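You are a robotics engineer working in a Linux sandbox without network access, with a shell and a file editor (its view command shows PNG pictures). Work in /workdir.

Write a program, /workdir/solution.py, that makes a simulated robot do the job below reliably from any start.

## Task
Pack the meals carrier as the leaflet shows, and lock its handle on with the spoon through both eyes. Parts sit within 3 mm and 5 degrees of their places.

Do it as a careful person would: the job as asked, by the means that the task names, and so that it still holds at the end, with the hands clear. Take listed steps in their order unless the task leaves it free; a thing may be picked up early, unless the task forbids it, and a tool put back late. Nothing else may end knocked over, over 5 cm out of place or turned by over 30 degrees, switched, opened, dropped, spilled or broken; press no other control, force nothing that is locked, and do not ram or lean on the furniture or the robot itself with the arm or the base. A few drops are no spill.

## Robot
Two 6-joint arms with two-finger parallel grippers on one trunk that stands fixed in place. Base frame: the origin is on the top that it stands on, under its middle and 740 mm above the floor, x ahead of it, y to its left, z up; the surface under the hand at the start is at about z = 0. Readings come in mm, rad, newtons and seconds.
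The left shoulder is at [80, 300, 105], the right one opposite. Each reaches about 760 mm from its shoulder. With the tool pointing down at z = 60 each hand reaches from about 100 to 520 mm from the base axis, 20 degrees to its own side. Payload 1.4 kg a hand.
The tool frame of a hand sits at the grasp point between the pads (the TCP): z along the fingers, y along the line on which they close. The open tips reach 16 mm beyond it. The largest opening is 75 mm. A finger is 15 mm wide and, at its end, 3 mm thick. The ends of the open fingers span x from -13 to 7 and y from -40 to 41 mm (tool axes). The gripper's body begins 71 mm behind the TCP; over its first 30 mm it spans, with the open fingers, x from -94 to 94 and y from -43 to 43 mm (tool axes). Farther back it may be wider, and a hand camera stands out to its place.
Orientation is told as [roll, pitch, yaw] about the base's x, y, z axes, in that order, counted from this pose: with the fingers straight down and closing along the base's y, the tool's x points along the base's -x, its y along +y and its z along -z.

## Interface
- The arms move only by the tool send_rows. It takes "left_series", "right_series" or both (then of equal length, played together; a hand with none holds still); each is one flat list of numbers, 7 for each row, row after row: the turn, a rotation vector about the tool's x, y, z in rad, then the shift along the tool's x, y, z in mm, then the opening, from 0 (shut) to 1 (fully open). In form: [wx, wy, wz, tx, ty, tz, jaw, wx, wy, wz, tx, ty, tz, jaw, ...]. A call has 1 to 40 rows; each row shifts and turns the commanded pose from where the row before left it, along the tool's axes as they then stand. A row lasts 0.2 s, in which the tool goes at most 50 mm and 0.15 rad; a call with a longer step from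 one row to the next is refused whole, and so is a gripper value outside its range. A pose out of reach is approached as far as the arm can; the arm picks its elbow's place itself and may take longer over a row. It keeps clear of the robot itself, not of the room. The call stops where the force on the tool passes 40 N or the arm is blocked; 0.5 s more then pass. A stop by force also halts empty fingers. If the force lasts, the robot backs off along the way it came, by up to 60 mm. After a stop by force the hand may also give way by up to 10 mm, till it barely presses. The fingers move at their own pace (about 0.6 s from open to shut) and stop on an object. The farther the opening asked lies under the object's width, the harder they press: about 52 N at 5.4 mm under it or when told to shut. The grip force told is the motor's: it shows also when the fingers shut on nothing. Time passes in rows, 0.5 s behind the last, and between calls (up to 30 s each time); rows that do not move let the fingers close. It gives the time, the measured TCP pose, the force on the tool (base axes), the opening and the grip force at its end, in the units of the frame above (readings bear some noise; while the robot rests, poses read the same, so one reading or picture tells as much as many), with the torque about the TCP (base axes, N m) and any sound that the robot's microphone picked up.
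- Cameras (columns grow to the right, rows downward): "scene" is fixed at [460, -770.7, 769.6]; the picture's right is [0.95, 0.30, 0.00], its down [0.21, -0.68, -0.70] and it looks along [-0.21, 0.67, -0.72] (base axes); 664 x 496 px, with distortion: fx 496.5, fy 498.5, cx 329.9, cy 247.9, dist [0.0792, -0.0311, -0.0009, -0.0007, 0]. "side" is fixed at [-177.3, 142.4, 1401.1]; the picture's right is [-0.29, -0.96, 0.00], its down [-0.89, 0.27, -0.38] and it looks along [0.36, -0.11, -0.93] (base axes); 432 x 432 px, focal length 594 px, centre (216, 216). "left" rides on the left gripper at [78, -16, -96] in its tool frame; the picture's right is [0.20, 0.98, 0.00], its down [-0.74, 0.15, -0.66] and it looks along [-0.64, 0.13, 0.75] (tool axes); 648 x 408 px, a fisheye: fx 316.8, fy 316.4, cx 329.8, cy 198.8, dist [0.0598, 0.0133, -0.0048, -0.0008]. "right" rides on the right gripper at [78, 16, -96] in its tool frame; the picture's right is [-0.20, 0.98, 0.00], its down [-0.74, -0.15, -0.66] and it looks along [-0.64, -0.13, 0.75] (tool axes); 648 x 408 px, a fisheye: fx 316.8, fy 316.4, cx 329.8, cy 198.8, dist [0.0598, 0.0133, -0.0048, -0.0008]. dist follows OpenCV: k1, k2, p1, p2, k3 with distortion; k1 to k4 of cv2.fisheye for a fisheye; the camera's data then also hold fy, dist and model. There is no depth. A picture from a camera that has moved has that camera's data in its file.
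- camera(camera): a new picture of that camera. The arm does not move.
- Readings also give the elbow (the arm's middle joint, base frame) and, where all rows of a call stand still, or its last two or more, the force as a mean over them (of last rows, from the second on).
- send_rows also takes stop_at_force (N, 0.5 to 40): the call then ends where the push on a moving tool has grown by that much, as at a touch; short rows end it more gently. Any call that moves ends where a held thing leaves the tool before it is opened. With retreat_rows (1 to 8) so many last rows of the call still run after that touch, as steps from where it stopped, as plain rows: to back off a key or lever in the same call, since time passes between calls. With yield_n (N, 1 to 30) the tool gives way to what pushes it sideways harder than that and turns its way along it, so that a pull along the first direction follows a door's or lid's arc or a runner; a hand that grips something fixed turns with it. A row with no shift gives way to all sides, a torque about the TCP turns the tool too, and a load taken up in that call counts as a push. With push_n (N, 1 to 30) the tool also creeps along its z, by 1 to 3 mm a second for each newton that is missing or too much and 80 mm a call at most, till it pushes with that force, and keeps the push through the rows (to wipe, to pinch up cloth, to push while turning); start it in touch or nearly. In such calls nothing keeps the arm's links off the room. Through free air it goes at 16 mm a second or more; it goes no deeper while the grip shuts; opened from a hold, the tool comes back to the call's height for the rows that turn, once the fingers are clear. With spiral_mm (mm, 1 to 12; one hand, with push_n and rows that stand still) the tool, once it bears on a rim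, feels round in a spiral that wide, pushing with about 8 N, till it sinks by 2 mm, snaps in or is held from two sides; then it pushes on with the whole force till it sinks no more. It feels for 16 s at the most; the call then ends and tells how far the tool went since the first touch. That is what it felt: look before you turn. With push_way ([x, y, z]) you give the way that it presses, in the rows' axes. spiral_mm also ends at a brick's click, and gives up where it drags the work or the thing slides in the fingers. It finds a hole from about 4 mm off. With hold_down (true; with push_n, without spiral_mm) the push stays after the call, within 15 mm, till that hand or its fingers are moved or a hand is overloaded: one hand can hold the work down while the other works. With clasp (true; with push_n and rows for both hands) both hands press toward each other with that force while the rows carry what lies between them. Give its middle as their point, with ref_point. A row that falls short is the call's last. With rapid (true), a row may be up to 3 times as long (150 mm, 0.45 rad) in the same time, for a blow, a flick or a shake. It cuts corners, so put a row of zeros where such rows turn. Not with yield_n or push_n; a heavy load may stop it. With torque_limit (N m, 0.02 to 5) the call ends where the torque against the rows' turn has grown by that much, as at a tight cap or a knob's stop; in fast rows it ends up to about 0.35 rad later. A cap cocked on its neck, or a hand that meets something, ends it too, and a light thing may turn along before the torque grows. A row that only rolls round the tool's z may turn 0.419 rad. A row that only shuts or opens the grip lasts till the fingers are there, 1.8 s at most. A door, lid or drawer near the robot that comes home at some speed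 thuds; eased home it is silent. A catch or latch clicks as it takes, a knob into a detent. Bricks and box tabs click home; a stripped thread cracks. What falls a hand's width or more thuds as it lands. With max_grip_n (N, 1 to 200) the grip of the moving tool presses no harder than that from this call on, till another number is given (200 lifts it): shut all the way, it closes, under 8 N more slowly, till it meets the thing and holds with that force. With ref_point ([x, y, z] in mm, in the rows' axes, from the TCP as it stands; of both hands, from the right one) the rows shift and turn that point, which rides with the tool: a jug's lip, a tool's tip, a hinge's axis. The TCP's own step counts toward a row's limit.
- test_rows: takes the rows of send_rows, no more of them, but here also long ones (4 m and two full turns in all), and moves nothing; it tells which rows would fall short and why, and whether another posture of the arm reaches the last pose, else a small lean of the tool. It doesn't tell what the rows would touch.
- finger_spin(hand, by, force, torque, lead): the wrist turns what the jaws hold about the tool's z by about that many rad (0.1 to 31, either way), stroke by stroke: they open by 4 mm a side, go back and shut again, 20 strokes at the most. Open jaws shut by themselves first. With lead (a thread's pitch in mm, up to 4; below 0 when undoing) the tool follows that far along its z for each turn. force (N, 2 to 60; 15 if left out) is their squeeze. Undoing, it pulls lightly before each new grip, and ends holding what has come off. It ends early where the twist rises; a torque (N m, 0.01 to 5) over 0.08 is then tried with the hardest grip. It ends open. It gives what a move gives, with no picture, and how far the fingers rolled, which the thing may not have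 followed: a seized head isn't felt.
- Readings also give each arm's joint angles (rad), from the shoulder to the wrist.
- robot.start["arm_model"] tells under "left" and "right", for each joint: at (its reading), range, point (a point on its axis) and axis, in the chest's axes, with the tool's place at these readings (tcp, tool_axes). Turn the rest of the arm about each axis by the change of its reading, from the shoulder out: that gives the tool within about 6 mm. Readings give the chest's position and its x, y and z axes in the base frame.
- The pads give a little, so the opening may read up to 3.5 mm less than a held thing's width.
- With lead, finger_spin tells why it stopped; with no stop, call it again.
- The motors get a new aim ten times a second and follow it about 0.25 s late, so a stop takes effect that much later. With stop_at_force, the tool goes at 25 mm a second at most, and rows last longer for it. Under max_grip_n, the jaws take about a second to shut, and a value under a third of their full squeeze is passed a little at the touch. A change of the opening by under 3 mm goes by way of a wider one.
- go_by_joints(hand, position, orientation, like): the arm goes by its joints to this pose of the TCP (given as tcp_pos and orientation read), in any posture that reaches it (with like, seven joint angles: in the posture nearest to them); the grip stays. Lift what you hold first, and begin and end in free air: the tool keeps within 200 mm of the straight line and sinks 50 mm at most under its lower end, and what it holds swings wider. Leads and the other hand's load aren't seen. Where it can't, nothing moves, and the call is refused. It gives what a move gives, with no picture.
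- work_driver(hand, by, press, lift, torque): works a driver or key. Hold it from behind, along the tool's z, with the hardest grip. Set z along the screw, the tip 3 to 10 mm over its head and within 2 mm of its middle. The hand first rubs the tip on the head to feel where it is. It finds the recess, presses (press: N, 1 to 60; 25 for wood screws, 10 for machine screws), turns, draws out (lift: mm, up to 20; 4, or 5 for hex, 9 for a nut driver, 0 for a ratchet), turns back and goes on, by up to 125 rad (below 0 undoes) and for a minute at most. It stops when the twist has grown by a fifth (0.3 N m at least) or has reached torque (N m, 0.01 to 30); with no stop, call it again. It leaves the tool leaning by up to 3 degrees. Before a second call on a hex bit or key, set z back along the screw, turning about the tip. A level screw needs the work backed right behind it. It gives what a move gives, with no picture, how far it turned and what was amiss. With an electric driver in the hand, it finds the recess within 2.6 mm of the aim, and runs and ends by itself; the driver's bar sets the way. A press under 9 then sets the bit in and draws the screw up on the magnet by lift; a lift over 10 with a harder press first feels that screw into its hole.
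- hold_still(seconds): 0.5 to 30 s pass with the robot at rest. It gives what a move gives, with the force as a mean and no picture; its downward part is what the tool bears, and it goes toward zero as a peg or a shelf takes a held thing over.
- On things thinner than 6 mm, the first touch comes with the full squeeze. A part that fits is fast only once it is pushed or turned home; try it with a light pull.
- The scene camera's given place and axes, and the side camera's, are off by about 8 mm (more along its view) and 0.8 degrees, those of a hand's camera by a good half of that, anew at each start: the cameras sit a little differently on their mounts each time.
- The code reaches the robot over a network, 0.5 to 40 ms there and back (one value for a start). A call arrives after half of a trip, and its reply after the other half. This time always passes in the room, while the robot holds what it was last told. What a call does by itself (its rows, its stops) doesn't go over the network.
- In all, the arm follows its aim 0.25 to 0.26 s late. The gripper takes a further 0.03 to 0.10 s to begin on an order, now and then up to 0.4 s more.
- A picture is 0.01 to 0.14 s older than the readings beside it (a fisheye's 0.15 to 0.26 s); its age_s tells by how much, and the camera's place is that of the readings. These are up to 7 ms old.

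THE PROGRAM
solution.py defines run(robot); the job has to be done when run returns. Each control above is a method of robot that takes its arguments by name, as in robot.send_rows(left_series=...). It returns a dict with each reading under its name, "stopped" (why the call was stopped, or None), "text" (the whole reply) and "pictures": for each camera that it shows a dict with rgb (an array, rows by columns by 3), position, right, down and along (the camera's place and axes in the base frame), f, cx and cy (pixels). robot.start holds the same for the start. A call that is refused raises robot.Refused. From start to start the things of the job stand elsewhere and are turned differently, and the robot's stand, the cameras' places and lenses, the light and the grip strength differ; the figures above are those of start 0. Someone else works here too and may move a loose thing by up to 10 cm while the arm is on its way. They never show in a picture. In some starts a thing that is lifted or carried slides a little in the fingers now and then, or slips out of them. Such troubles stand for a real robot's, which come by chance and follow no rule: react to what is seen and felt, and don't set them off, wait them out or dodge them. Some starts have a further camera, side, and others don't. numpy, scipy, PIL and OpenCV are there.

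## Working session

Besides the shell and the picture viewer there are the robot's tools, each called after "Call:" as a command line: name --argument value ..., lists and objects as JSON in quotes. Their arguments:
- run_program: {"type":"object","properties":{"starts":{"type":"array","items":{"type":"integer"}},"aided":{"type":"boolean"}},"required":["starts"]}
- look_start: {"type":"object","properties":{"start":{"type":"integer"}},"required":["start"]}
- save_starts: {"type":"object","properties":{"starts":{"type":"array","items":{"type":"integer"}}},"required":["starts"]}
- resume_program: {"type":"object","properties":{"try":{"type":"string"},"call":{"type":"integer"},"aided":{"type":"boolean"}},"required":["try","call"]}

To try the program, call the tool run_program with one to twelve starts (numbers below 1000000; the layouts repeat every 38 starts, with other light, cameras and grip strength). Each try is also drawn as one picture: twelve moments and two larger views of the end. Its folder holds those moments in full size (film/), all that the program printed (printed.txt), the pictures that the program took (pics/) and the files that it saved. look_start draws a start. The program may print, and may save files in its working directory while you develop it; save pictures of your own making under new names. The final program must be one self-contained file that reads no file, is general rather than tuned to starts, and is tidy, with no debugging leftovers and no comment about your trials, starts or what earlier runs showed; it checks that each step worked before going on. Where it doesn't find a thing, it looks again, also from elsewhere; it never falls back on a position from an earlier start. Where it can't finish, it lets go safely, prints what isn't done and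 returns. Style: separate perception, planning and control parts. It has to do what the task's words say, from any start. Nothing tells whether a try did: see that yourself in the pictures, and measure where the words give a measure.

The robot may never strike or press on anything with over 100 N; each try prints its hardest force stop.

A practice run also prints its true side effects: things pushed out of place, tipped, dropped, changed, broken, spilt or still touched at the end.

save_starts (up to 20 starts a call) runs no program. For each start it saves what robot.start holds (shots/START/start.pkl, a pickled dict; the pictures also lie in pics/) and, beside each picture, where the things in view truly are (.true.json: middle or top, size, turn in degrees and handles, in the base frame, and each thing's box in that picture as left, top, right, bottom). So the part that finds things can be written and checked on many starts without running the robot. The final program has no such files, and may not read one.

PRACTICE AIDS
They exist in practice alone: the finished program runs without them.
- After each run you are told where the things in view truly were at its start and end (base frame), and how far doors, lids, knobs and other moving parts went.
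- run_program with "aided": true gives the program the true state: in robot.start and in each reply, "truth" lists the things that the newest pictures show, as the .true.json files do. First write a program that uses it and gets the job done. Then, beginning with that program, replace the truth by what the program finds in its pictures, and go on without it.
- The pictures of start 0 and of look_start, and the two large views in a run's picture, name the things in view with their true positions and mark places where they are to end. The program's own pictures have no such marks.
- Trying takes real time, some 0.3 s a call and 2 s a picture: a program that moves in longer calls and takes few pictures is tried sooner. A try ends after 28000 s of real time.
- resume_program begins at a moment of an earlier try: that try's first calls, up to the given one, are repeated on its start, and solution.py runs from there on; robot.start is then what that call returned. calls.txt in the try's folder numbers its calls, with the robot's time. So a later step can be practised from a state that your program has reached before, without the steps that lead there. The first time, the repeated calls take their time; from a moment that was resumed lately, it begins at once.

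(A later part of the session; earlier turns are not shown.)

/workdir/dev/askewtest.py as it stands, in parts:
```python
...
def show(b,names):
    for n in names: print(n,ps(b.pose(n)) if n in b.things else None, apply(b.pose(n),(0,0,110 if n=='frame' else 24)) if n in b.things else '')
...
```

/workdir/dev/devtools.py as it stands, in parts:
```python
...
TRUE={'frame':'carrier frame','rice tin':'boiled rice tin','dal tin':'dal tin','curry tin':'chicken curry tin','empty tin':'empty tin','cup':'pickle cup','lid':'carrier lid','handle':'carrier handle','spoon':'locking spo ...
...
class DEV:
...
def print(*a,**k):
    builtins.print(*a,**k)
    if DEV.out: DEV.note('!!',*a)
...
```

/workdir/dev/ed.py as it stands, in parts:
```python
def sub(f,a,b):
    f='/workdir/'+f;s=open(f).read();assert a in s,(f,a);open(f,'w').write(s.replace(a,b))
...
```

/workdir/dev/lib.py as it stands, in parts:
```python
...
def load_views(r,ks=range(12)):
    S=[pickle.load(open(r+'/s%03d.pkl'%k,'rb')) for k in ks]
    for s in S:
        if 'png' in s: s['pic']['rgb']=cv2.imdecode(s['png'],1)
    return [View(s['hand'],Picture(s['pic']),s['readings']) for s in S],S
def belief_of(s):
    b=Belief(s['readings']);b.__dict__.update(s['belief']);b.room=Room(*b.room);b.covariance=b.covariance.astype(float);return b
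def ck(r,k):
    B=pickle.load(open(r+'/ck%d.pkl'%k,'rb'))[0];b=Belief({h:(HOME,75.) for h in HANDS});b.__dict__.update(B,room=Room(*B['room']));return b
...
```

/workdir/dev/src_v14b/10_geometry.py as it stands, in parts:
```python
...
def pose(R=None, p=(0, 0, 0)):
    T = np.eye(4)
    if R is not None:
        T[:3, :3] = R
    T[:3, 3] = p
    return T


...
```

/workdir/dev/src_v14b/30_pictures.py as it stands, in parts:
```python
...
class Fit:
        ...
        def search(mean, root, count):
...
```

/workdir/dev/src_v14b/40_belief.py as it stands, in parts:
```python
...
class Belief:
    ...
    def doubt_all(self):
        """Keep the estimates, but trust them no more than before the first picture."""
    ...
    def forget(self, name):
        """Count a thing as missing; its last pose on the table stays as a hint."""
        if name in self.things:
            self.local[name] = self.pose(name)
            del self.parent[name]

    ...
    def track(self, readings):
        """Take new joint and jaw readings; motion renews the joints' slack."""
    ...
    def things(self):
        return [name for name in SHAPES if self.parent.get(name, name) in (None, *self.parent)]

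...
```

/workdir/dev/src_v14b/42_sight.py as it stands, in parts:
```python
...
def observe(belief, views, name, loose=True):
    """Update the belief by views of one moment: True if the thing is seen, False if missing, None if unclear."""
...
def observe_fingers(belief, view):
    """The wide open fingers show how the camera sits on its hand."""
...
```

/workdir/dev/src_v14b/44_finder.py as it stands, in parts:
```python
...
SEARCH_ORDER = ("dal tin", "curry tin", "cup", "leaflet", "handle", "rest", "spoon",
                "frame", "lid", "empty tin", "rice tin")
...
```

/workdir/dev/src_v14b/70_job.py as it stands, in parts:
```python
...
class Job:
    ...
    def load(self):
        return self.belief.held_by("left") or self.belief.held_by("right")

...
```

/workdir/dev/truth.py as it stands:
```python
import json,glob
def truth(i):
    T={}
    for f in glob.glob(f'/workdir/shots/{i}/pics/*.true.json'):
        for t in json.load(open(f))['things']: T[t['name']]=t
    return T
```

View /workdir/dev/a.png

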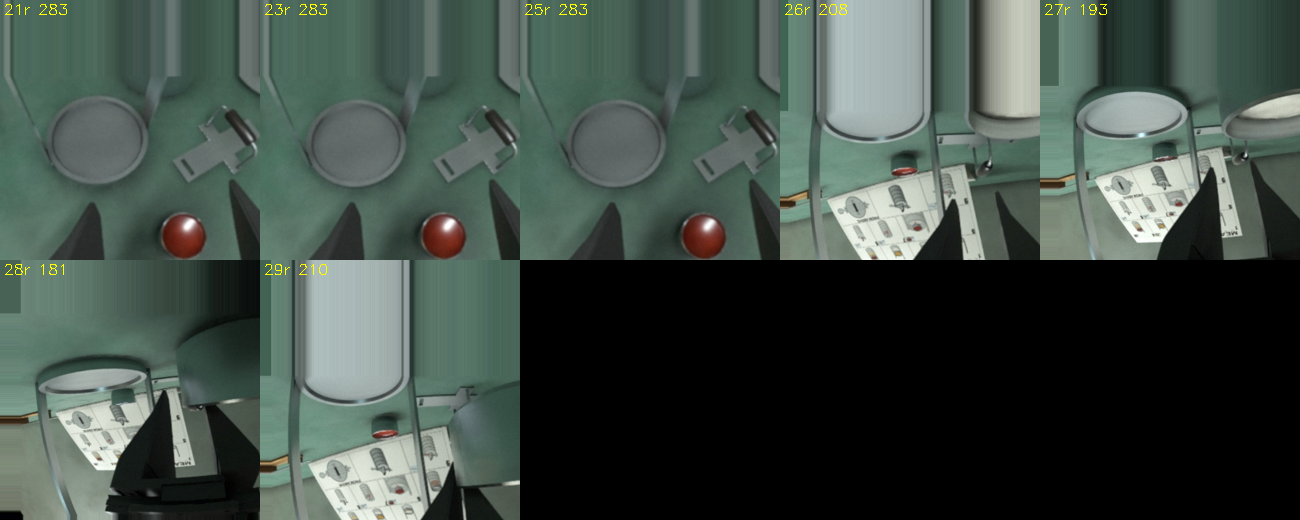

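```bash
cd /workdir && cat src/42_sight.py src/44_finder.py
```

```text
# =============================================================================
# Perception: what a hand camera's picture adds to the belief
# =============================================================================

View = namedtuple("View", "hand picture readings")
GOOD_SUPPORT, POOR_SUPPORT, LEAST_POINTS = 0.5, 0.35, 24
FALLEN = 0.35  # the tilt from which on more edges are needed to know a thing
RNG = np.random.default_rng(0)


def in_view(belief, hand, picture, points, but=()):
    """Which points, given in a hand camera's axes, its picture shows; the things named hide none."""
    camera = belief.pose(hand + " camera")
    world, eye = apply(camera, points), camera[:3, 3]
    shown = picture.contains(picture.project(points)) & (points[:, 2] > 10) & ~MAST.hides(world, eye)
    for arm in HANDS:
        links = belief.links(arm, belief.joints[arm])
        to_tool = inverse(links[-1])
        shown &= ~gripper_hides(apply(to_tool, world), apply(to_tool, eye), belief.gap[arm])
        shown &= ~balls_hide(link_balls(links), world, eye)
        if arm != hand:
            shown &= ~balls_hide(palm_balls(arm, links[-1]), world, eye)
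    for name in belief.things:
        if name not in but:
            to_thing = inverse(belief.pose(name))
            shown[shown] = ~SHAPES[name].hides(apply(to_thing, world[shown]), apply(to_thing, eye))
    return shown


def visible_edges(belief, hand, picture, name, seen_pose):
    shape, eye = SHAPES[name], inverse(seen_pose)[:3, 3]
    points, tangents = shape.points, shape.tangents
    if tilt_of(belief.pose(hand + " camera") @ seen_pose) > FALLEN:
        points, tangents, offsets = np.hsplit(shape.fallen, (3, 6))
        points = rod_outline(points, tangents, offsets, eye)
    shown = in_view(belief, hand, picture, apply(seen_pose, points), [name]) & ~shape.hides(points, eye)
    return points[shown], tangents[shown]


def fit_noise(name):
    """How far a fit may be off, however sharp it looks. The thin spoon tells next to nothing of its roll."""
    roll = adjoint(shift(z=(SPOON_BOTTOM + SPOON_TOP) / 2))[:, 3] * (0.1 if name == "spoon" else 0)
    return np.diag(np.square([0.15, 0.15, 0.2, 0.002, 0.002, 0.001])) + np.outer(roll, roll)


def match(belief, view, name):
    """Fit a thing to a picture within the belief's spread."""
    expected, H = belief.relation(view.hand + " camera", name)
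    fit = Fit(view.picture, expected, H @ belief.covariance @ H.T + fit_noise(name),
              lambda seen_pose: visible_edges(belief, view.hand, view.picture, name, seen_pose), RNG)
    return fit, H


def admit_disturbance(belief, name, size=1.0):
    """Allow for a slide along the pads, a shift in the frame or a nudge on the table."""
    turn = 0.1 if SHAPES[name].symmetry else 0
    if belief.parent[name] in HANDS:
        slide = [1, 0.25, 1, 0.005, 0.07, 0.005] if name == "spoon" else [3, 0.7, 3, 0.015, 0.07, 0.015]
        belief.loosen(name, size * np.array(slide), inverse(belief.local[name]))
    elif belief.parent[name] == "frame" or name in belief.askew:
        belief.loosen(name, size * np.array([4, 1, 0, 0, 0, 0.01] if name == "spoon" else [4, 4, 4, 0.07, 0.07, turn]))
    else:
        belief.loosen(name, size * np.array(on_table(6, turn)))


def foresee_droop(belief, hold, looks):
    """Pinched at one end, the spoon slowly tips from its first hold. Expect it to go on at that rate."""
    so_far, bowl = -rotvec((inverse(hold) @ belief.local["spoon"])[:3, :3])[1], shift(SPOON_BOWL, 0, SPOON_TOP)
    step = np.clip((so_far + 0.008) / (looks + 3), 0, 0.012)
    belief.local["spoon"] = belief.local["spoon"] @ bowl @ pose(rot_y(-step)) @ inverse(bowl)


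def explain(belief, views, name, disturbance):
    """Fit a thing to views in turn, allowing for a disturbance: the mean support, the fits and the new belief."""
    trial, fits = copy.deepcopy(belief), []
    admit_disturbance(trial, name, disturbance)
    for view in views:
        fit, H = match(trial, view, name)
        fit.dev = (trial.imagine(), view, name, fit, disturbance)  # DEV
        if len(fit.points) >= LEAST_POINTS:
            fits.append(fit)
            end_on = name == "spoon" and belief.parent[name] == view.hand  # weak fits mislead there
            if fit.support > GOOD_SUPPORT + 0.25 * end_on:
                trial.absorb(H, fit.information, fit.pull, fit_noise(name))
    counts = [len(fit.points) for fit in fits]
    return np.dot([fit.support for fit in fits], counts) / max(1, sum(counts)), fits, trial


def observe(belief, views, name, loose=True):
    """Update the belief by views of one moment: True if the thing is seen, False if missing, None if unclear."""
    def best_order(size):
        explanations = (explain(belief, order, name, size) for order in itertools.permutations(views))
        return max(explanations, key=lambda entry: entry[0])

    support, fits, after = best_order(0) if belief.parent[name] in HANDS else explain(belief, views, name, 0)
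    for size, enough in ((1.0, 0.88 if belief.parent[name] in HANDS else 0.75), (2.5, 0.66)):
        if loose and fits and support < enough:
            wider = best_order(size)
            chance_gain = max(0.08 if belief.parent[name] else 0.14, 12 / sum(len(fit.points) for fit in fits))
            if wider[0] > max(support + chance_gain, GOOD_SUPPORT + 0.1):
                support, fits, after = wider
    [DEV.fit(*fit.dev) for fit in fits]  # DEV
    if any(fit.support > GOOD_SUPPORT for fit in fits):
        vars(belief).update(vars(after))
        return True
    plenty = min(65, 0.35 * len(SHAPES[name].points))
    plain = [fit for fit in fits if len(fit.points) > plenty and np.linalg.norm(fit.expected[:3, 3]) < 500]
    return False if any(fit.support < POOR_SUPPORT for fit in plain) else None


def observe_fingers(belief, view):
    """The wide open fingers show how the camera sits on its hand."""
    if view.readings[view.hand][1] < FULL_GAP - 1:
        return
    expected, H = belief.relation(view.hand + " camera", view.hand)
    noise = np.diag(np.square([0.4, 0.2, 0.4, 0.002, 0.002, 0.002]))
    fit = Fit(view.picture, expected, H @ belief.covariance @ H.T + noise, lambda _: finger_edges(), RNG)
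    if fit.support > 0.7:
        belief.absorb(H, fit.information, fit.pull, noise)
# =============================================================================
# Perception: finding things on the table
# =============================================================================

CELL, TILE = 3.0, 110.0
TABLE_CORNERS = np.array([(30.0, -690.0), (790.0, 790.0)])
# Redness and yellowness of what a thing holds or is made of, and how far above its foot that is seen.
TINTS = {"dal tin": (0.11, 0.27, 23), "curry tin": (0.33, 0.1, 22), "cup": (0.33, 0.06, 24),
         "rice tin": (0.01, 0.03, 25), "empty tin": (0, 0.02, 25), "lid": (0, 0.02, 8), "frame": (0, 0.02, 5)}
SEARCH_ORDER = ("dal tin", "curry tin", "cup", "leaflet", "handle", "rest", "spoon",
                "frame", "lid", "empty tin", "rice tin")
MOST_TILT = {"spoon": 0.4, "cup": 3.2, "handle": 3.2}
QUARTER_TURN = np.float32([[0, -1], [1, 0]])
SURE, FAIR, LIKELY = 0.72, 0.58, 0.55  # merits of a find


def grid(corners, cell, height=0.0):
    xs, ys = (np.arange(low, high, cell) for low, high in corners.T)
    return np.stack(np.meshgrid(xs, ys, [height], indexing="ij"), -1)[:, :, 0]


def table_in_view(belief, hand, picture, places):
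    """Which places of a grid a picture shows past the robot, the leaflet and the packed tins."""
    tall = {"leaflet", *(name for name in TINS if belief.parent.get(name) == "frame")}
    points = apply(inverse(belief.pose(hand + " camera")), places).reshape(-1, 3)
    shown = in_view(belief, hand, picture, points, set(SHAPES) - tall)
    return shown.reshape(places.shape[:2]).astype(np.float32)


def tint_match(rgb, name):
    red, green, blue = np.moveaxis(rgb.astype(np.float32), -1, 0)
    total, (redness, yellowness, _) = red + green + blue + 15, TINTS[name]
    miss = np.hypot((red - green) / total - redness, (green - blue) / total - yellowness)
    return np.exp(-0.5 * (miss / (0.05 + 0.2 * np.hypot(redness, yellowness))) ** 2)


class Overlay:
    """A picture laid over a grid on the table, to try a shape at every place at once."""

    def __init__(self, belief, view, places):
        belief.track(view.readings)
        self.picture, self.to_camera = view.picture, inverse(belief.pose(view.hand + " camera"))
        self.places = places
        shown = table_in_view(belief, view.hand, view.picture, self.places[1::3, 1::3] + 20 * UP)
        self.shown = cv2.resize(shown, self.places.shape[1::-1])

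    def _pixels(self, height):
        """The grid's pixels at a height. They vary smoothly, so only every third one is projected."""
        sparse = self.picture.project(apply(self.to_camera, self.places[1::3, 1::3] + height * UP))
        return cv2.resize(sparse.astype(np.float32), self.places.shape[1::-1])

    def _edge_maps(self, height, tangents):
        """For each direction, where such an edge at this height stands out from its surroundings, in percent."""
        pixels = self._pixels(height)
        index = self.picture.index_of(pixels)
        normals = np.stack([*np.gradient(pixels, axis=(0, 1)), self._pixels(height + CELL) - pixels]) @ QUARTER_TURN
        for tangent in tangents:
            near = self.picture.edge_nearness(index, np.tensordot(tangent.astype(np.float32), normals, 1), 4.5)
            yield np.rint(100 * (near - cv2.blur(near, (15, 15)))).astype(np.int16)

    def guesses(self, name, stances, allowed):
        """The two places where the thing fits best, each as score and pose."""
        shape = SHAPES[name]
        chosen = np.linspace(0, len(shape.points) - 1, 48).astype(int)
        points = np.vstack([apply(stance, shape.points[chosen]) for stance in stances])
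        tangents = np.vstack([shape.tangents[chosen] @ stance[:3, :3].T for stance in stances])
        headings = np.rint(np.arctan2(tangents[:, 1], tangents[:, 0]) / np.pi * EDGE_BINS)
        headings[np.abs(tangents[:, 2]) >= 0.99] = 0
        kinds = np.c_[tangents[:, 2].round(1), headings % np.where(tangents[:, 2], 2 * EDGE_BINS, EDGE_BINS)]
        totals = np.zeros((len(stances), *self.shown.shape), np.int16)
        for height in np.unique(points[:, 2].round()):
            level = np.flatnonzero(points[:, 2].round() == height)
            _, firsts, kind_of = np.unique(kinds[level], axis=0, return_index=True, return_inverse=True)
            maps = list(self._edge_maps(height, tangents[level[firsts]]))
            for k, kind in zip(level, kind_of.ravel()):
                cells = np.rint(points[k, :2] / CELL).astype(int)
                source, target = (tuple(slice(max(0, c), max(0, n + c)) for c, n in zip(sign * cells, self.shown.shape))
                                  for sign in (1, -1))
                totals[k // len(chosen)][target] += maps[kind][source]
        window = (int(shape.radius / CELL) | 1,) * 2
        score = totals.max(0) / (100 * len(chosen)) * np.minimum(1, 1.6 * cv2.blur(self.shown, window)) * allowed
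        if name in TINTS:
            colours = self.picture.sample(self.picture.rgb, self._pixels(TINTS[name][2]))
            score *= 0.2 + cv2.blur(tint_match(colours, name), window)
        for _ in range(2):
            cell = np.unravel_index(score.argmax(), score.shape)
            yield score[cell], pose(p=self.places[cell]) @ stances[totals[(slice(None), *cell)].argmax()]
            score[np.linalg.norm(self.places - self.places[cell], axis=-1) < 30] = 0


def stances(belief, name):
    """The ways a thing may stand at one place of the table. The leaflet faces the robot."""
    shape = SHAPES[name]
    low, high = (-2.1, -1.05) if name == "leaflet" else (0, shape.symmetry + 1e-6)
    lying = SPOON_LYING if name == "spoon" and "rest" in belief.things else pose()
    return [pose(rot_z(yaw)) @ lying for yaw in np.arange(low, high, 6 / shape.radius)]


def looks_right(belief, views, name):
    """Whether a thing has its colour, and a pale tin its filling, unless it is covered or upside down."""
    if name not in TINTS or name in belief.parent.values() or tilt_of(belief.pose(name)) > np.pi - 0.15:
        return True
    tints, signs = [], []
    for view in views:
        belief.track(view.readings)
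        picture, seen_pose = view.picture, belief.relation(view.hand + " camera", name)[0]
        eye = inverse(seen_pose)[:3, 3]

        def shown(edges):
            return edges[in_view(belief, view.hand, picture, apply(seen_pose, edges[:, :3]), [name])
                         & ~SHAPES[name].solids[0].hides(edges[:, :3], eye) & (edges[:, 2] < eye[2])]

        face, floor = shown(circle(0.6 * SHAPES[name].radius, TINTS[name][2], 24)), shown(circle(TIN_BORE, 2.5, 36))
        floor = floor[(unit(floor[:, :3] - eye) * unit(floor[:, :3])).sum(1) > 0.16]
        if len(face):
            tints += list(tint_match(picture.colours(apply(seen_pose, face[:, :3])), name))
        if len(floor):
            signs += list(bareness(picture, seen_pose, floor))
    DEV.looks(name, tints, signs)  # DEV
    if name in ("rice tin", "empty tin") and (len(signs) < 6 or (np.median(signs) > 0) != (name == "empty tin")):
        return False
    return len(tints) >= 8 and np.mean(tints) > 0.3


def bareness(picture, seen_pose, floor):
    """Positive where a tin shows its floor's sharp edge, negative where bright rice hides the lower wall."""
    outline = Outline(picture, seen_pose, floor[:, :3], floor[:, 3:])
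    offset, strength, _ = picture.edges_across(outline.pixels, outline.normals, 0.8)
    lower, upper = (picture.colours(apply(seen_pose, floor[:, :3] + height * UP)).sum(1) + 15 for height in (8, 27))
    return np.minimum(strength * (np.abs(offset) < 1.5), 12) / 6 - 1 - 6 * np.log(lower / upper)


def weigh(belief, views, name, guess, spread):
    """Try a guess from the first view against all of them: its merit, and the belief that it leads to."""
    trial, showing, seen, expected = copy.deepcopy(belief), [], 0.0, 0.0
    trial.put(name, guess, spread)
    for view in views:
        trial.track(view.readings)
        fit, H = match(trial, view, name)
        share = len(fit.points) / len(SHAPES[name].points)
        if share > 0.15 and fit.support > GOOD_SUPPORT:
            trial.absorb(H, fit.information, fit.pull, fit_noise(name))
            showing.append(view)
        if not showing:
            return 0.0, None
        share *= min(1.0, 450 / np.linalg.norm(fit.expected[:3, 3])) ** 2
        seen, expected = seen + share * fit.support, expected + share
    if name == "spoon" and ("rest" in trial.missing or gap_between(trial.pose("rest"), trial.pose(name))[0] > 20):
        seen *= 0.78  # any straight line is much like a spoon
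    return seen / (expected + 0.12) * looks_right(trial, showing, name), trial


def vacant(belief, places):
    """Which places are off the leaflet, and off the round things that have been found."""
    free = np.ones(places.shape[:-1], bool)
    for name in belief.things:
        local = apply(inverse(belief.pose(name)), places)
        if name == "leaflet":
            free &= SHAPES[name].distance(local) > 30
        elif name in TINTS and belief.parent[name] is None:
            free &= np.linalg.norm(local[..., :2], axis=-1) > SHAPES[name].radius + 10
    return free


def clearest_views(belief, views, name):
    def clearness(view):
        belief.track(view.readings)
        fit, _ = match(belief, view, name)
        return len(fit.points) * (fit.support - GOOD_SUPPORT)

    return sorted(views, key=clearness, reverse=True)


def table_guesses(belief, views, name, corners):
    """Likely places of a thing, each as score, pose and view. The spoon and its rest are first sought at each other."""
    partner = {"spoon": "rest", "rest": "spoon"}.get(name)
    if partner in belief.things and belief.parent[partner] is None:
        for view, turn in itertools.product(clearest_views(belief, views, partner)[:2], (0, np.pi)):
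            yield 1.0, upright(belief.pose(partner), 0) @ pose(rot_z(turn)), view
    places = grid(np.rint(corners / (3 * CELL)) * 3 * CELL, CELL)
    allowed = vacant(belief, places)
    guesses = [(score, guess, view) for view in views
               for score, guess in Overlay(belief, view, places).guesses(name, stances(belief, name), allowed)]
    yield from sorted(guesses, key=lambda entry: -entry[0])


def edge_score(cameras, edges, middles, turns, reach):
    """For many poses at once, how much better a shape's edges meet those of some pictures than crosswise ones do."""
    R, score = turns.as_matrix().transpose(0, 2, 1), 0
    lines, tangents = edges[:, :3] @ R + middles[:, None], edges[:, 3:6] @ R
    for picture, to_camera in cameras:
        points = rod_outline(lines, tangents, edges[:, 6:], inverse(to_camera)[:3, 3]) if edges[:, 6].any() else lines
        pixels = picture.project(apply(to_camera, points))
        along, index = picture.project(apply(to_camera, points + tangents)) - pixels, picture.index_of(pixels)
        score += picture.edge_nearness(index, along @ QUARTER_TURN, reach)
        score -= 0.6 * picture.edge_nearness(index, along, reach)
    return score.mean(1) / len(cameras)


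def tint_score(cameras, name, points, axes):
    """For many poses at once, how well the best of some pictures shows a thing's colour, if its top faces any."""
    scores = [np.where((unit(inverse(to_camera)[:3, 3] - points) * axes).sum(1) > 0.1,
                       tint_match(picture.colours(apply(to_camera, points)), name), -1)
              for picture, to_camera in cameras]
    return np.where(np.max(scores, 0) < 0, 0.5, np.max(scores, 0))


def random_turns(corners, count, most_tilt):
    """Orientations of a thing with these corners about its middle; in half of them it rests on a face."""
    planes, ups = ConvexHull(corners, qhull_options="QJ").equations, unit(RNG.normal(size=(count, 3)))
    ups[::2] = -planes[(ups[::2] @ planes[:, :3].T / planes[:, 3]).argmax(1), :3]
    yaws, tilts = RNG.uniform(0, 2 * np.pi, count), np.arccos(ups[:, 2].clip(-1, 1)) % most_tilt
    return Rotation.from_euler("ZYZ", np.c_[yaws, tilts, np.arctan2(ups[:, 1], -ups[:, 0])])


def breed_pose(belief, cameras, name, place):
    """The best score and pose, at any tilt, that a thing has on a tile of the table, by breeding random poses."""
    edges, count = SHAPES[name].fallen, 6000
    edges, middle = edges[np.linspace(0, len(edges) - 1, 40).astype(int)], edges[:, :3].mean(0)
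    edges[:, :3] -= middle

    def resting_heights(turns):
        return -(turns.as_matrix()[:, 2] @ edges[:, :3].T).min(1)

    turns = random_turns(SHAPES[name].fallen[:, :3] - middle, count, MOST_TILT.get(name, 1.8))
    heights = resting_heights(turns) + RNG.exponential(7, count)
    middles = np.c_[place[:2] + TILE * RNG.uniform(-0.5, 0.5, (count, 2)), heights]
    size, brood = np.linalg.norm(edges[:, :3], axis=1).mean(), 1
    for parents, reach in ((120, 14), (60, 11), (40, 9), (25, 7), (15, 6), (10, 5), (6, 4), (4, 4), (1, 3)):
        reach = min(reach, 0.3 * size)
        score = edge_score(cameras, edges, middles, turns, reach) * vacant(belief, middles)
        score /= 1 + ((middles[:, 2] - resting_heights(turns)) / (2 * size)) ** 2
        if name in TINTS:
            tops = middles + turns.apply(TINTS[name][2] * UP - middle)
            score *= 0.3 + tint_score(cameras, name, tops, turns.apply(UP))
        best = score.reshape(-1, brood).argmax(1) + np.arange(0, len(score), brood)
        best, brood = best[np.argsort(-score[best])[:parents]], 20 + 400 // parents
        winner = score[best[0]], pose(turns[best[0]].as_matrix(), middles[best[0]]) @ pose(p=-middle)
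        scatter = 0.6 * reach * np.tile(np.linspace(0, 1, brood) ** 0.5, parents)
        change = scatter[:, None] * RNG.normal(size=(len(scatter), 6))
        spins = np.outer(RNG.uniform(0, 2 * np.pi, len(change)) * (RNG.random(len(change)) < 0.3), UP)
        spins[::brood] = 0
        middles = middles[best.repeat(brood)] + change[:, :3]
        turns = turns[best.repeat(brood)] * Rotation.from_rotvec(change[:, 3:] / size) * Rotation.from_rotvec(spins)
    return winner


def askew_guesses(belief, views, name, corners):
    """Likely poses of a thing that leans or lies, each as score, pose and view."""
    tiles, cameras, clearness, guesses = grid(corners + TILE / 2, TILE, 40), [], [], []
    for view in views:
        belief.track(view.readings)
        cameras.append((view.picture, inverse(belief.pose(view.hand + " camera"))))
        distances = np.linalg.norm(apply(cameras[-1][1], tiles), axis=-1)
        clearness.append((table_in_view(belief, view.hand, view.picture, tiles) / distances).ravel())
    for place, clear in zip(tiles.reshape(-1, 3), np.transpose(clearness)):
        best = [k for k in np.argsort(-clear)[:4] if clear[k] > 1 / 750]
        if len(best) > 1:
            score, guess = breed_pose(belief, [cameras[k] for k in best], name, place)
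            guesses.append((score * len(best) / (len(best) + 1), guess, views[best[0]]))
    return sorted(guesses, key=lambda entry: -entry[0])


def find(belief, views, name, corners, most, askew):
    """Search some views for a missing thing, and believe in it if a place has enough merit."""
    scene, best, tried = copy.deepcopy(belief), None, []
    turn = 0.08 if SHAPES[name].symmetry else 0
    guesses, spread = (askew_guesses, (6, 6, 6, 0.08, 0.08, turn)) if askew else (table_guesses, on_table(25, turn))
    for score, guess, view in guesses(scene, views, name, corners):
        if score > 0.08 and sum(np.less(gap_between(guess, T), (25, 1)).all() for T in tried) < 2:
            tried.append(guess)
            order = sorted(views, key=lambda other: (other is not view, other.hand != view.hand))
            merit, trial = weigh(scene, order, name, guess, spread)
            DEV.guess(name, score, guess, merit)  # DEV
            if merit > most:
                best, most = trial, merit
            if most > SURE and len(tried) > (name == "spoon") or len(tried) == 6:
                break
    if best:
        best.track(belief.readings)
        vars(belief).update(vars(best))
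        if askew:
            settle(belief, name)


def settle(belief, name):
    """What was sought at any tilt may stand or lie flat after all. The spoon is never on its edge."""
    T, H = belief.relation(None, name)
    if name == "spoon":
        offset = log_pose(inverse(T) @ upright(T @ shift(z=SPOON_TOP), 0) @ SPOON_LYING)
        flat = offset[2] > -4 and abs(offset[4]) < 0.04
        information = np.diag([0, 0, 1e2 * flat, 1e6, 1e6 * flat, 0])
        belief.absorb(H, information, information @ offset, 0)
    elif name not in belief.askew:
        belief.stand(name, 0)


def find_missing(belief, views, corners, merits, askew=False):
    """Sure finds come first: they gauge the arms, and no look-alike can take their places."""
    for merit, name in itertools.product(merits, SEARCH_ORDER):
        if name in belief.missing and (name in PARTS or not askew):
            find(belief, views, name, corners, merit, askew)


def gauge(belief, views):
    """The first finds were linearised far from the truth: weigh all their evidence anew."""
    readings, verdicts = belief.readings, {}
    belief.doubt_all()
    for view in views:
        belief.track(view.readings)
        observe_fingers(belief, view)
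        for name in SEARCH_ORDER:
            seen = observe(belief, [view], name) if name in belief.things else None
            verdicts[name] = verdicts.get(name) if seen is None else seen
    belief.track(readings)
    for name, seen in verdicts.items():
        if not seen:
            belief.forget(name)
```

```bash
cd /workdir && cat src/40_belief.py; cat dev/drop.py dev/resume.py; grep -n "== ck\|FOUND\|!!\|ERRAND" runs/035_start242/trace.txt | head -30 | cut -c1-260
```

```text
# =============================================================================
# Perception: one Kalman filter over the arms' errors, the cameras and the parts
# =============================================================================

LINK_MASSES = ((0.15, (0, 0, 0)), (1.47, (0, 0, 130)), (0.98, (-54, 0, 121)),
               (0.47, (0, 0, 60)), (0.40, (0, 0, 36)), (0.70, (0, 0, 80)))
# A joint is off its reading by an offset, by flex and play under its load, and by slack that comes and goes.
ERROR_MEAN = 1e-3 * np.array([[0] * 6, [0, 0.45, 0.45, 3, 3, 3], [0, 0, 0, 1.8, 1.8, 0], [0] * 6]).ravel()
SLACK = 1e-3 * np.array([2, 2.2, 2.2, 4, 4, 4])
ERROR_SPREAD = np.r_[1e-3 * np.array([6, 6, 12, 45, 45, 45, 0, 0.5, 0.5, 3, 3, 0, 0, 1, 1, 1.5, 1.5, 0]), SLACK]
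MOUNT_SPREAD = (2.7, 2.7, 4.8, 0.005, 0.005, 0.005)
LEVEL = 0.09  # the tilt up to which a part counts as upright

# The bounds of free travel, and by how much more an arm may be off while it is not gauged.
Room = namedtuple("Room", "right left far slop")
UNSEEN_ROOM = Room(right=-430, left=430, far=550, slop=20)


def on_table(shift_spread, turn_spread=0.0):
    """The spread of something that can only slide and turn on its support."""
    return shift_spread, shift_spread, 0.0, 0.0, 0.0, turn_spread


def error_terms(hand, q):
    """The matrix that turns an arm's error parameters into joint angles."""
    links, twists, torque = link_poses(hand, q), joint_twists(hand, q), np.zeros(6)
    for k, (mass, centre) in enumerate(LINK_MASSES):
        weight = -9.81 * mass * UP
        torque[:k + 1] += (np.r_[weight, np.cross(apply(links[k], centre), weight)] @ twists)[:k + 1] / 1000
    return np.hstack([np.eye(6), np.diag(torque), np.diag(np.tanh(torque / 0.05)), np.eye(6)])


class Belief:
    """A tree of uncertain poses with their joint covariance. The root, None, is the table."""

    def __init__(self, readings):
        self.parent, self.local, self.slot = {}, {}, {}
        self.covariance = np.zeros((0, 0))
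        self.errors = {hand: ERROR_MEAN.copy() for hand in HANDS}
        self.joints = {hand: q for hand, (q, _) in readings.items()}
        self.gap, self.terms = {}, {}
        self.room = UNSEEN_ROOM
        self.strays = set()  # the parts that have slipped out or could not be got at, till they are taken up
        self.tried = []  # hands and postures at which the step under way has been tried
        for hand in HANDS:
            self.parent.update({hand + " base": None, hand: hand + " base", hand + " camera": hand})
            self.local.update({hand + " base": pose(), hand + " camera": camera_mount(hand)})
        self.doubt_all()
        self.track(readings)

    def doubt_all(self):
        """Keep the estimates, but trust them no more than before the first picture."""
        for name in self.things:
            self._reset(name, on_table(5, 0.03 if SHAPES[name].symmetry else 0))
        for hand in HANDS:
            base = hand + " base"
            self._reset(base, (3, 3, 3, 0.005, 0.005, 0.005))
            self._reset(hand, ERROR_SPREAD)
            self._reset(hand + " camera", MOUNT_SPREAD)
            # An arm is zeroed in the middle of its work space: there the offsets hardly displace the tool.
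            middle = np.array([400, 300 * SIDE[hand], 110.0])
            twists = joint_twists(hand, solve_joints(hand, pose(FINGERS_DOWN, middle)))
            rows = np.zeros((6, len(self.covariance)))
            rows[:, self.slot[base]] = adjoint(pose(p=middle))
            rows[:3, self.slot[hand][:6]] = -(adjoint(pose(p=-middle)) @ twists)[:3]
            self._substitute(self.slot[base], rows)

    def _reset(self, name, spread):
        if name not in self.slot:
            self.slot[name] = len(self.covariance) + np.arange(len(spread))
            self.covariance = np.pad(self.covariance, (0, len(spread)))
        self.covariance[self.slot[name]] = self.covariance[:, self.slot[name]] = 0
        self.loosen(name, spread)

    def _substitute(self, slot, rows):
        change = np.eye(len(self.covariance))
        change[slot] = rows
        self.covariance = change @ self.covariance @ change.T

    def put(self, name, local, spread, parent=None):
        """Forget what was known of a thing and believe it here, in its parent's axes."""
        self.parent[name], self.local[name] = parent, local
        self._reset(name, spread)

    def forget(self, name):
        """Count a thing as missing; its last pose on the table stays as a hint."""
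        if name in self.things:
            self.local[name] = self.pose(name)
            del self.parent[name]

    def loosen(self, name, spread, axes=None):
        """Admit that a thing may have moved; the spread is told in its own axes, or in others given in them."""
        noise = np.diag(np.square(spread))
        if axes is not None:
            noise = adjoint(axes) @ noise @ adjoint(axes).T
        self.covariance[np.ix_(self.slot[name], self.slot[name])] += noise

    def attach(self, name, parent):
        """From now on the thing moves with another parent."""
        self.local[name], rows = self.relation(parent, name)
        self.parent[name] = parent
        self._substitute(self.slot[name], rows)

    def stand(self, name, height):
        """Take it that a thing stands upright at this height in its parent's axes."""
        T, H = self.relation(self.parent[name], name)
        information = np.diag([0, 0, 1e2, 1e6, 1e6, 0])
        self.absorb(H, information, information @ log_pose(inverse(T) @ upright(T, height)), 0)

    def track(self, readings):
        """Take new joint and jaw readings; motion renews the joints' slack."""
        for hand, (q, gap) in readings.items():
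            moved = np.abs(q - self.joints[hand])
            kept, slack = np.exp(-moved / 0.15 - moved.max() / 0.6), self.slot[hand][-6:]
            self.errors[hand][-6:] *= kept
            self.covariance[slack] *= kept[:, None]
            self.covariance[:, slack] *= kept
            self.covariance[slack, slack] += (1 - kept**2) * SLACK**2
            self.joints[hand], self.gap[hand], self.terms[hand] = q, gap, error_terms(hand, q)

    def open_room(self):
        """The work place reaches an arm's length to each side of the parts as first found, and wherever one gets to."""
        ys = np.array([self.pose(name)[1, 3] for name in PARTS if name in self.things])
        sides = [self.room.right, self.room.left, ys.min() - 80, ys.max() + 80]
        if self.room == UNSEEN_ROOM:
            sides += [ys.mean() - 615, ys.mean() + 540]
        self.room = Room(right=min(sides), left=max(sides), far=740, slop=0)

    def imagine(self, **joints):
        """A copy to plan with, in which the named arms have other postures."""
        other = copy.copy(self)
        other.parent, other.local, other.gap = dict(self.parent), dict(self.local), dict(self.gap)
        other.joints = {**self.joints, **joints}
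        return other

    def with_thing(self, name, local, parent=None):
        """A copy to plan with, in which a thing is elsewhere."""
        other = self.imagine()
        other.parent[name], other.local[name], other.strays = parent, local, self.strays - {name}
        return other

    @property
    def readings(self):
        return {hand: (self.joints[hand], self.gap[hand]) for hand in HANDS}

    @property
    def things(self):
        return [name for name in SHAPES if self.parent.get(name, name) in (None, *self.parent)]

    @property
    def missing(self):
        return [name for name in SHAPES if name not in self.parent]

    @property
    def askew(self):
        """The parts, but for the spoon, that lean, lie or stand on something else."""
        return [name for name in PARTS[:-1] if self.parent.get(name, name) is None
                and (tilt_of(self.local[name]) > LEVEL or self.local[name][2, 3] > 6)]

    def held_by(self, hand):
        return next((name for name in self.things if self.parent[name] == hand), None)

    def bias(self, hand):
        return self.terms[hand] @ self.errors[hand]

    def links(self, hand, q):
        """True poses of the links and the tool when the joints read q."""
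        return [self.local[hand + " base"] @ T for T in link_poses(hand, q + self.bias(hand))]

    def joints_for(self, hand, tool):
        """The joint readings at which the tool truly has this pose, or None."""
        q = solve_joints(hand, inverse(self.local[hand + " base"]) @ tool)
        return None if q is None else q - self.bias(hand)

    def pose(self, name):
        if name is None:
            return pose()
        if name in HANDS:
            return self.links(name, self.joints[name])[-1]
        return self.pose(self.parent[name]) @ self.local[name]

    def _jacobian(self, name):
        J = np.zeros((6, len(self.covariance)))
        while name is not None:
            if name in HANDS:
                twists = joint_twists(name, self.joints[name] + self.bias(name))
                J[:, self.slot[name]] = adjoint(self.local[name + " base"]) @ twists @ self.terms[name]
            else:
                J[:, self.slot[name]] = adjoint(self.pose(name))
            name = self.parent[name]
        return J

    def relation(self, viewer, name):
        """A thing's pose in the viewer's axes, and how the state's errors twist it in its own."""
        T = self.pose(name)
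        return inverse(self.pose(viewer)) @ T, adjoint(inverse(T)) @ (self._jacobian(name) - self._jacobian(viewer))

    def absorb(self, H, information, pull, noise):
        """Update by evidence about the twist H x, given in information form."""
        cross = self.covariance @ H.T
        gain = cross @ np.linalg.inv(np.eye(6) + information @ (H @ cross + noise))
        step = gain @ pull
        self.covariance -= gain @ information @ cross.T
        self.covariance = (self.covariance + self.covariance.T) / 2
        for name, slot in self.slot.items():
            if name in HANDS:
                self.errors[name] += step[slot]
            else:
                self.local[name] = self.local[name] @ exp_twist(step[slot])


# practice only: open the fingers in mid-carry, to exercise the recovery
_send=Arm._send;_run2=run;DROP=[];DR=None
def send(s,aims):
    n=s.belief.held_by(s.hand)
    if n in DROP and len(aims)>=9:
        DROP.remove(n);k=int(DR.integers(2,len(aims)-4))
        def rows():
            for i,a in enumerate(aims[:k+3]):
                if i==k: s.opening=min(75.,s.belief.gap[s.hand]+14)
                yield a
        _send(s,rows());print('DROP',n,'t=%d'%DEV.t,'row %d/%d'%(k,len(aims)),s.belief.pose(n)[:3,3].round());s._start_over();raise Setback('dropped')
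    _send(s,aims)
Arm._send=send
_found=DEV.found
def found(c):
    _found(c);b=c.belief
    DEV.note('TRUE',[(t['name'][-9:],t['centre'],t['tilt']) for t in DEV.truth.values() if t.get('tilt',0)>4 and t['name'] in TRUE.values()],'ASKEW',[(n,ps(b.pose(n)),int(np.degrees(tilt_of(b.pose(n))))) for n in b.askew])
DEV.found=found
def run(robot):
    global DR
    DR=np.random.default_rng(int(robot.start['pictures']['left']['rgb'].sum()))
    DROP.extend(SETS[DR.integers(len(SETS))]);_run2(robot)
SETS=[('cup','handle','spoon'),('lid','handle','spoon'),('empty tin','lid','handle'),('frame','lid','spoon'),('dal tin','cup','spoon')]
CK='/workdir/runs/033_start227/ck10.pkl'
def _run(robot):
    j=restore(robot,CK);j.work();j.finish()
1:   0 == ck0 call 0
114:  78 FOUND frame(234,-9,157)~2 rice (227,197,0)~2 dal t(216,-206,0)~4 curry(184,337,0)~4 empty(344,-429,0)~5 cup(401,39,0)~0 lid(332,346,0)~4 handl(368,169,76)~2 spoon(453,-273,-89)~4 rest(453,-269,90)~4 leafl(615,-47,-80)~2 missing []
117:  78 ERRAND frame [260.0 60.0 0.0 | 0.0 0.0 y66.7]
182: 168 == ck1 call 83
184: 168 ERRAND rice tin seat
211: 208 !! REPLY t=208.4 stopped in row 10 (right hand): the held thing left the tool; the commanded pose is now the measured one {'stopped in row 10 (right hand)': 'the held thing left the tool; the commanded pose is now the measured one'}
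212: 208 !! Setback: the right arm stopped: stopped in row 10 (right hand): the held thing left the tool; the commanded pose is now the measured one
213: 208 == ck2 call 108
248: 322 FOUND frame(259,58,-113)~37 rice (297,116,69)~4 dal t(216,-206,0)~4 curry(184,339,0)~3 empty(343,-429,0)~5 cup(401,39,0)~0 lid(332,346,0)~4 handl(368,170,77)~2 spoon(453,-272,-89)~4 rest(453,-269,90)~4 leafl(615,-47,-80)~2 missing []
250: 322 ERRAND rice tin [345.0 -70.9 0.0 | 0.0 0.0 y69.2]
251: 322 !! Setback: no hand can bring the rice tin to its place
252: 322 == ck3 call 157
271: 393 FOUND frame(260,58,-113)~37 rice (297,117,173)~4 dal t(216,-206,0)~4 curry(184,339,0)~3 empty(344,-429,0)~5 cup(401,39,0)~0 lid(332,346,0)~4 handl(368,170,77)~1 spoon(453,-272,-89)~4 rest(453,-269,90)~4 leafl(615,-47,-80)~2 missing []
273: 393 ERRAND rice tin [345.0 -70.9 0.0 | 0.0 0.0 y173.9]
274: 393 !! Setback: no hand can bring the rice tin to its place
275: 393 == ck4 call 177
296: 466 FOUND frame(259,58,-113)~38 rice (298,116,123)~5 dal t(216,-206,0)~4 curry(184,339,0)~3 empty(343,-429,0)~5 cup(401,39,0)~0 lid(332,346,0)~4 handl(368,170,77)~1 spoon(453,-272,-89)~4 rest(453,-269,90)~4 leafl(615,-47,-80)~2 missing []
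298: 466 ERRAND rice tin [345.0 -70.9 0.0 | 0.0 0.0 y123.5]
299: 466 !! Setback: no hand can bring the rice tin to its place
300: 466 == ck5 call 197
321: 538 FOUND frame(259,58,-113)~38 rice (297,116,-38)~5 dal t(216,-206,0)~4 curry(184,339,0)~3 empty(343,-429,0)~5 cup(401,39,0)~0 lid(332,346,0)~4 handl(368,170,77)~2 spoon(453,-272,-89)~4 rest(453,-269,90)~4 leafl(615,-47,-80)~2 missing []
323: 538 ERRAND rice tin [345.0 -70.9 0.0 | 0.0 0.0 y-38.8]
324: 538 !! Setback: no hand can bring the rice tin to its place
325: 538 == ck6 call 217
370: 705 FOUND frame(259,58,-113)~38 dal t(216,-206,0)~4 curry(184,339,0)~3 empty(343,-429,0)~5 cup(401,39,0)~0 lid(332,346,0)~4 handl(368,170,77)~2 spoon(453,-272,-89)~4 rest(453,-269,90)~4 leafl(615,-47,-80)~2 missing ['rice tin']
372: 705 !! Setback: not found on the table: rice tin
373: 705 == ck7 call 263
392: 775 FOUND frame(259,58,-113)~38 rice (297,117,-85)~4 dal t(216,-206,0)~4 curry(184,339,0)~3 empty(343,-429,0)~5 cup(401,39,0)~0 lid(332,346,0)~4 handl(368,170,77)~2 spoon(453,-272,-89)~4 rest(453,-269,90)~4 leafl(615,-47,-80)~2 missing []
394: 775 ERRAND rice tin [345.0 -70.9 0.0 | 0.0 0.0 y-85.5]
395: 775 !! Setback: no hand can bring the rice tin to its place
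```

```bash
cd /workdir && export OMP_NUM_THREADS=1 OPENBLAS_NUM_THREADS=1 && cat dev/ed.py && python - <<'E'
exec(open('dev/ed.py').read())
s=open('src/44_finder.py').read()
i=s.index('def gauge(')
s=s[:i]+'''def review(belief, views, names):
    """Update the belief by views of different moments; gives the clear verdicts on each of the named things."""
    readings, verdicts = belief.readings, {name: [] for name in SEARCH_ORDER if name in names}
    for view in views:
        belief.track(view.readings)
        observe_fingers(belief, view)
        for name, so_far in verdicts.items():
            seen = observe(belief, [view], name)
            so_far += [] if seen is None else [seen]
    belief.track(readings)
    return verdicts


def gauge(belief, views):
    """The first finds were linearised far from the truth: weigh all their evidence anew."""
    belief.doubt_all()
    for name, verdicts in review(belief, views, belief.things).items():
        if not any(verdicts[-1:]):
            belief.forget(name)


def forget_displaced(belief, views, names):
    """What falls may push other things aside: count those as missing that most of the views fail to show."""
    for name, verdicts in review(belief, views, set(names) & set(belief.things)).items():
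        if 2 * sum(verdicts) < len(verdicts):
            belief.forget(name)
'''
open('src/44_finder.py','w').write(s)
E
ls -d runs/0[23]* | wc -l; du -sh runs; for r in runs/0*; do [ -f $r/s000.pkl ] && echo -n "$(basename $r):$(grep -c FOUND $r/trace.txt) "; done
```

```text
def sub(f,a,b):
    f='/workdir/'+f;s=open(f).read();assert a in s,(f,a);open(f,'w').write(s.replace(a,b))
def between(f,a,z,b):
    f='/workdir/'+f;s=open(f).read();i=s.index(a);j=s.index(z,i) if z else len(s);open(f,'w').write(s[:i]+b+s[j:])
147
18G	runs
008_start37: 009_start37: 014_start39: 014_start42: 014_start43: 014_start45: 014_start47: 014_start53: 014_start54: 014_start59: 014_start60: 014_start69: 014_start71: 014_start72: 015_start38:2 015_start44:1 018_start38:1 018_start39:1 018_start42:0 018_start44:1 018_start45:1 018_start47:0 018_start53:1 018_start59:1 019_start39:1 019_start40:0 019_start41:1 019_start42:1 019_start43:2 019_start44:1 019_start45:1 019_start46:1 019_start47:1 019_start48:1 019_start49:0 019_start50:1 020_start107:10 020_start110:1 020_start77:2 020_start78:1 020_start81:3 020_start83:1 020_start84:1 020_start86:1 020_start87:1 020_start88:2 020_start98:7 020_start99:2 023_start116:2 023_start124:1 023_start126:1 023_start127:1 023_start128:1 023_start132:10 023_start133:1 023_start136:3 023_start137:2 023_start138:1 023_start139:1 023_start148:2 024_start107:2 024_start132:1 024_start133:1 024_start145:12 024_start64:1 024_start65:1 024_start66:1 024_start67:1 024_start68:1 024_start70:2 024_start73:1 024_start74:1 025_start145:6 025_start150:1 025_start151:1 025_start152:5 025_start153:3 025_start154:2 025_start155:3 025_start156:1 025_start157:3 025_start159:1 025_start160:1 025_start67:1 026_start107:10 026_start145:3 026_start153:1 026_start154:2 026_start161:1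 026_start162:4 026_start163:10 026_start164:1 026_start165:1 026_start166:1 026_start167:1 026_start183:2 027_start107:7 027_start168:3 027_start169:3 027_start170:8 027_start171:9 027_start172:7 027_start173:4 027_start174:3 027_start175:5 027_start176:4 027_start177:8 027_start178:4 028_start163:13 028_start168:6 028_start169:5 028_start172:14 028_start173:4 028_start174:11 028_start176:5 028_start177:12 028_start179:11 028_start180:12 028_start181:17 028_start182:5 029_start184:5 029_start185:1 029_start186:1 029_start187:1 029_start188:1 029_start189:1 029_start190:1 029_start191:1 029_start192:1 029_start193:1 029_start194:1 029_start297:2 032_start197:1 032_start207:2 032_start208:3 032_start209:1 032_start210:1 032_start211:3 032_start212:1 032_start213:2 032_start214:3 032_start215:1 032_start216:1 032_start217:1 033_start218:1 033_start219:1 033_start220:4 033_start222:1 033_start223:3 033_start224:5 033_start225:8 033_start226:3 033_start227:3 033_start228:1 033_start229:2 033_start230:1 035_start231:4 035_start232:4 035_start233:16 035_start234:4 035_start235:5 035_start236:5 035_start237:5 035_start238:5 035_start239:5 035_start240:17 035_start241:18 035_start242:16 grep: runs/008_start37/trace.txt: No such file or directory
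grep: runs/009_start37/trace.txt: No such file or directory
grep: runs/014_start39/trace.txt: No such file or directory
grep: runs/014_start42/trace.txt: No such file or directory
grep: runs/014_start43/trace.txt: No such file or directory
grep: runs/014_start45/trace.txt: No such file or directory
grep: runs/014_start47/trace.txt: No such file or directory
grep: runs/014_start53/trace.txt: No such file or directory
grep: runs/014_start54/trace.txt: No such file or directory
grep: runs/014_start59/trace.txt: No such file or directory
grep: runs/014_start60/trace.txt: No such file or directory
grep: runs/014_start69/trace.txt: No such file or directory
grep: runs/014_start71/trace.txt: No such file or directory
grep: runs/014_start72/trace.txt: No such file or directory
```

```bash
cd /workdir && export OMP_NUM_THREADS=1 OPENBLAS_NUM_THREADS=1 && df -h /workdir | tail -1; cat > dev/reviewtest.py <<'E'
exec(open('/workdir/dev/lib.py').read())
import re
DEV.quiet=True
R=[r for p in sys.argv[2:] for r in sorted(glob.glob('/workdir/runs/%s*'%p))][int(sys.argv[1])::2]
for r in R:
    L=open(r+'/trace.txt').read().splitlines();k=None;cnt=0
    for l in L:
        m=re.search(r'== ck(\d+)',l)
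        if m: k=int(m[1])
        if ' FOUND ' in l and k and cnt<4:
            cnt+=1;t=float(l.split()[0]);C=pickle.load(open(r+'/ck%d.pkl'%k,'rb'));n=C[4];ks=[]
            try:
                while pickle.load(open(r+'/s%03d.pkl'%n,'rb'))['t']<t+.6: ks.append(n);n+=1
            except FileNotFoundError: continue
            V,S=load_views(r,ks);s=pickle.load(open(r+'/s%03d.pkl'%n,'rb'));b=belief_of(s);b0=belief_of(S[0])
            names=[x for x in b0.things if b0.parent[x] is None and x in b.things]
            err=lambda x:np.hypot(*(b.pose(x)[:2,3]-S[-1]['truth'][TRUE[x]]['centre'][:2]))
            e0={x:err(x) for x in names};t0=time.time()
            v=review(b,V[2:] or V,names)
            print(r[-12:],'ck%d'%k,len(V),'%.0fs'%(time.time()-t0),*['%s %s e%.0f>%.0f%s;'%(x,''.join('FT'[int(a)] for a in vv),e0[x],err(x),' FORGET'*(2*sum(vv)<len(vv))) for x,vv in v.items() if not all(vv) or max(e0[x],err(x))>9],flush=True)
E
(python dev/reviewtest.py 0 032 033 035 028 > dev/o1 2>&1 &) ; python dev/reviewtest.py 1 032 033 035 028 > dev/o2 2>&1; sleep 20; cat dev/o1 dev/o2 | wc -l; cat dev/o1 dev/o2 | grep ';\|Err'; head -3 dev/o1
```

```text
/dev/vda        252G   20G   62G  24% /
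113
035_start239 ck10 6 1s handle TT e23>1;
028_start181 ck5 2 1s empty tin T e2>20;
035_start236 ck6 6 1s cup TT e18>18; leaflet TTTT e1>17; handle TT e1>19; rest TT e3>18; spoon TT e2>18; frame TT e0>20; lid T e1>21;
035_start240 ck11 10 2s frame TTTTTT e1>10;
035_start242 ck2 24 7s handle TTTTFTTTT e2>1; frame TTTTTTTTTTT e37>1;
035_start242 ck3 12 4s frame TTTTTTTT e37>1;
035_start242 ck4 12 4s frame FTTTTTTT e38>1;
035_start242 ck5 12 3s frame TTTTTTTT e38>1;
032_start208 ck1 6 1s
032_start208 ck5 6 1s
032_start214 ck3 2 1s
```

```bash
cd /workdir && export OMP_NUM_THREADS=1 OPENBLAS_NUM_THREADS=1 && python - <<'E'
exec(open('dev/ed.py').read())
f='src/44_finder.py'
sub(f,'def review(belief, views, names):','def review(belief, views, names, loose):')
sub(f,'seen = observe(belief, [view], name)\n','seen = observe(belief, [view], name, loose)\n')
sub(f,'review(belief, views, belief.things)','review(belief, views, belief.things, loose=True)')
sub(f,'set(names) & set(belief.things))','set(names) & set(belief.things), loose=False)')
sub('dev/reviewtest.py','or V,names)','or V,names,False)')
E
(python dev/reviewtest.py 0 032 033 035 028 027 > dev/o1 2>&1 &) ; python dev/reviewtest.py 1 032 033 035 028 027 > dev/o2 2>&1; sleep 20; cat dev/o1 dev/o2 | wc -l; cat dev/o1 dev/o2 | grep ';\|Err'; head -3 dev/o1
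```

```text
150
035_start233 ck9 10 1s handle FTTFT e5>4;
035_start233 ck10 10 1s handle F e5>5 FORGET;
035_start233 ck11 10 1s handle F e5>4 FORGET;
035_start239 ck10 6 1s handle F e23>23 FORGET;
027_start107 ck1 14 3s leaflet TTTTTTTT e1065>1065; frame TTTF e82>82;
027_start169 ck4 2 0s spoon  e27>27; frame  e11>11;
027_start169 ck8 6 1s spoon  e27>27;
035_start236 ck6 6 1s cup TT e18>18; leaflet TTF e1>1; handle FF e1>1 FORGET; rest F e3>3 FORGET;
035_start240 ck11 10 1s frame TFTTT e1>2;
035_start240 ck12 10 1s frame TTFTT e1>1;
035_start242 ck2 24 5s handle TTTFTTTT e2>2; frame FFFFFFFFF e37>37 FORGET;
035_start242 ck3 12 2s handle TTTTTF e1>2; frame FFFFFF e37>37 FORGET;
035_start242 ck4 12 2s frame FFFFFFF e38>37 FORGET;
035_start242 ck5 12 2s frame FFFFFFFF e38>38 FORGET;
032_start208 ck1 6 1s
032_start208 ck5 6 1s
032_start214 ck3 2 0s
```

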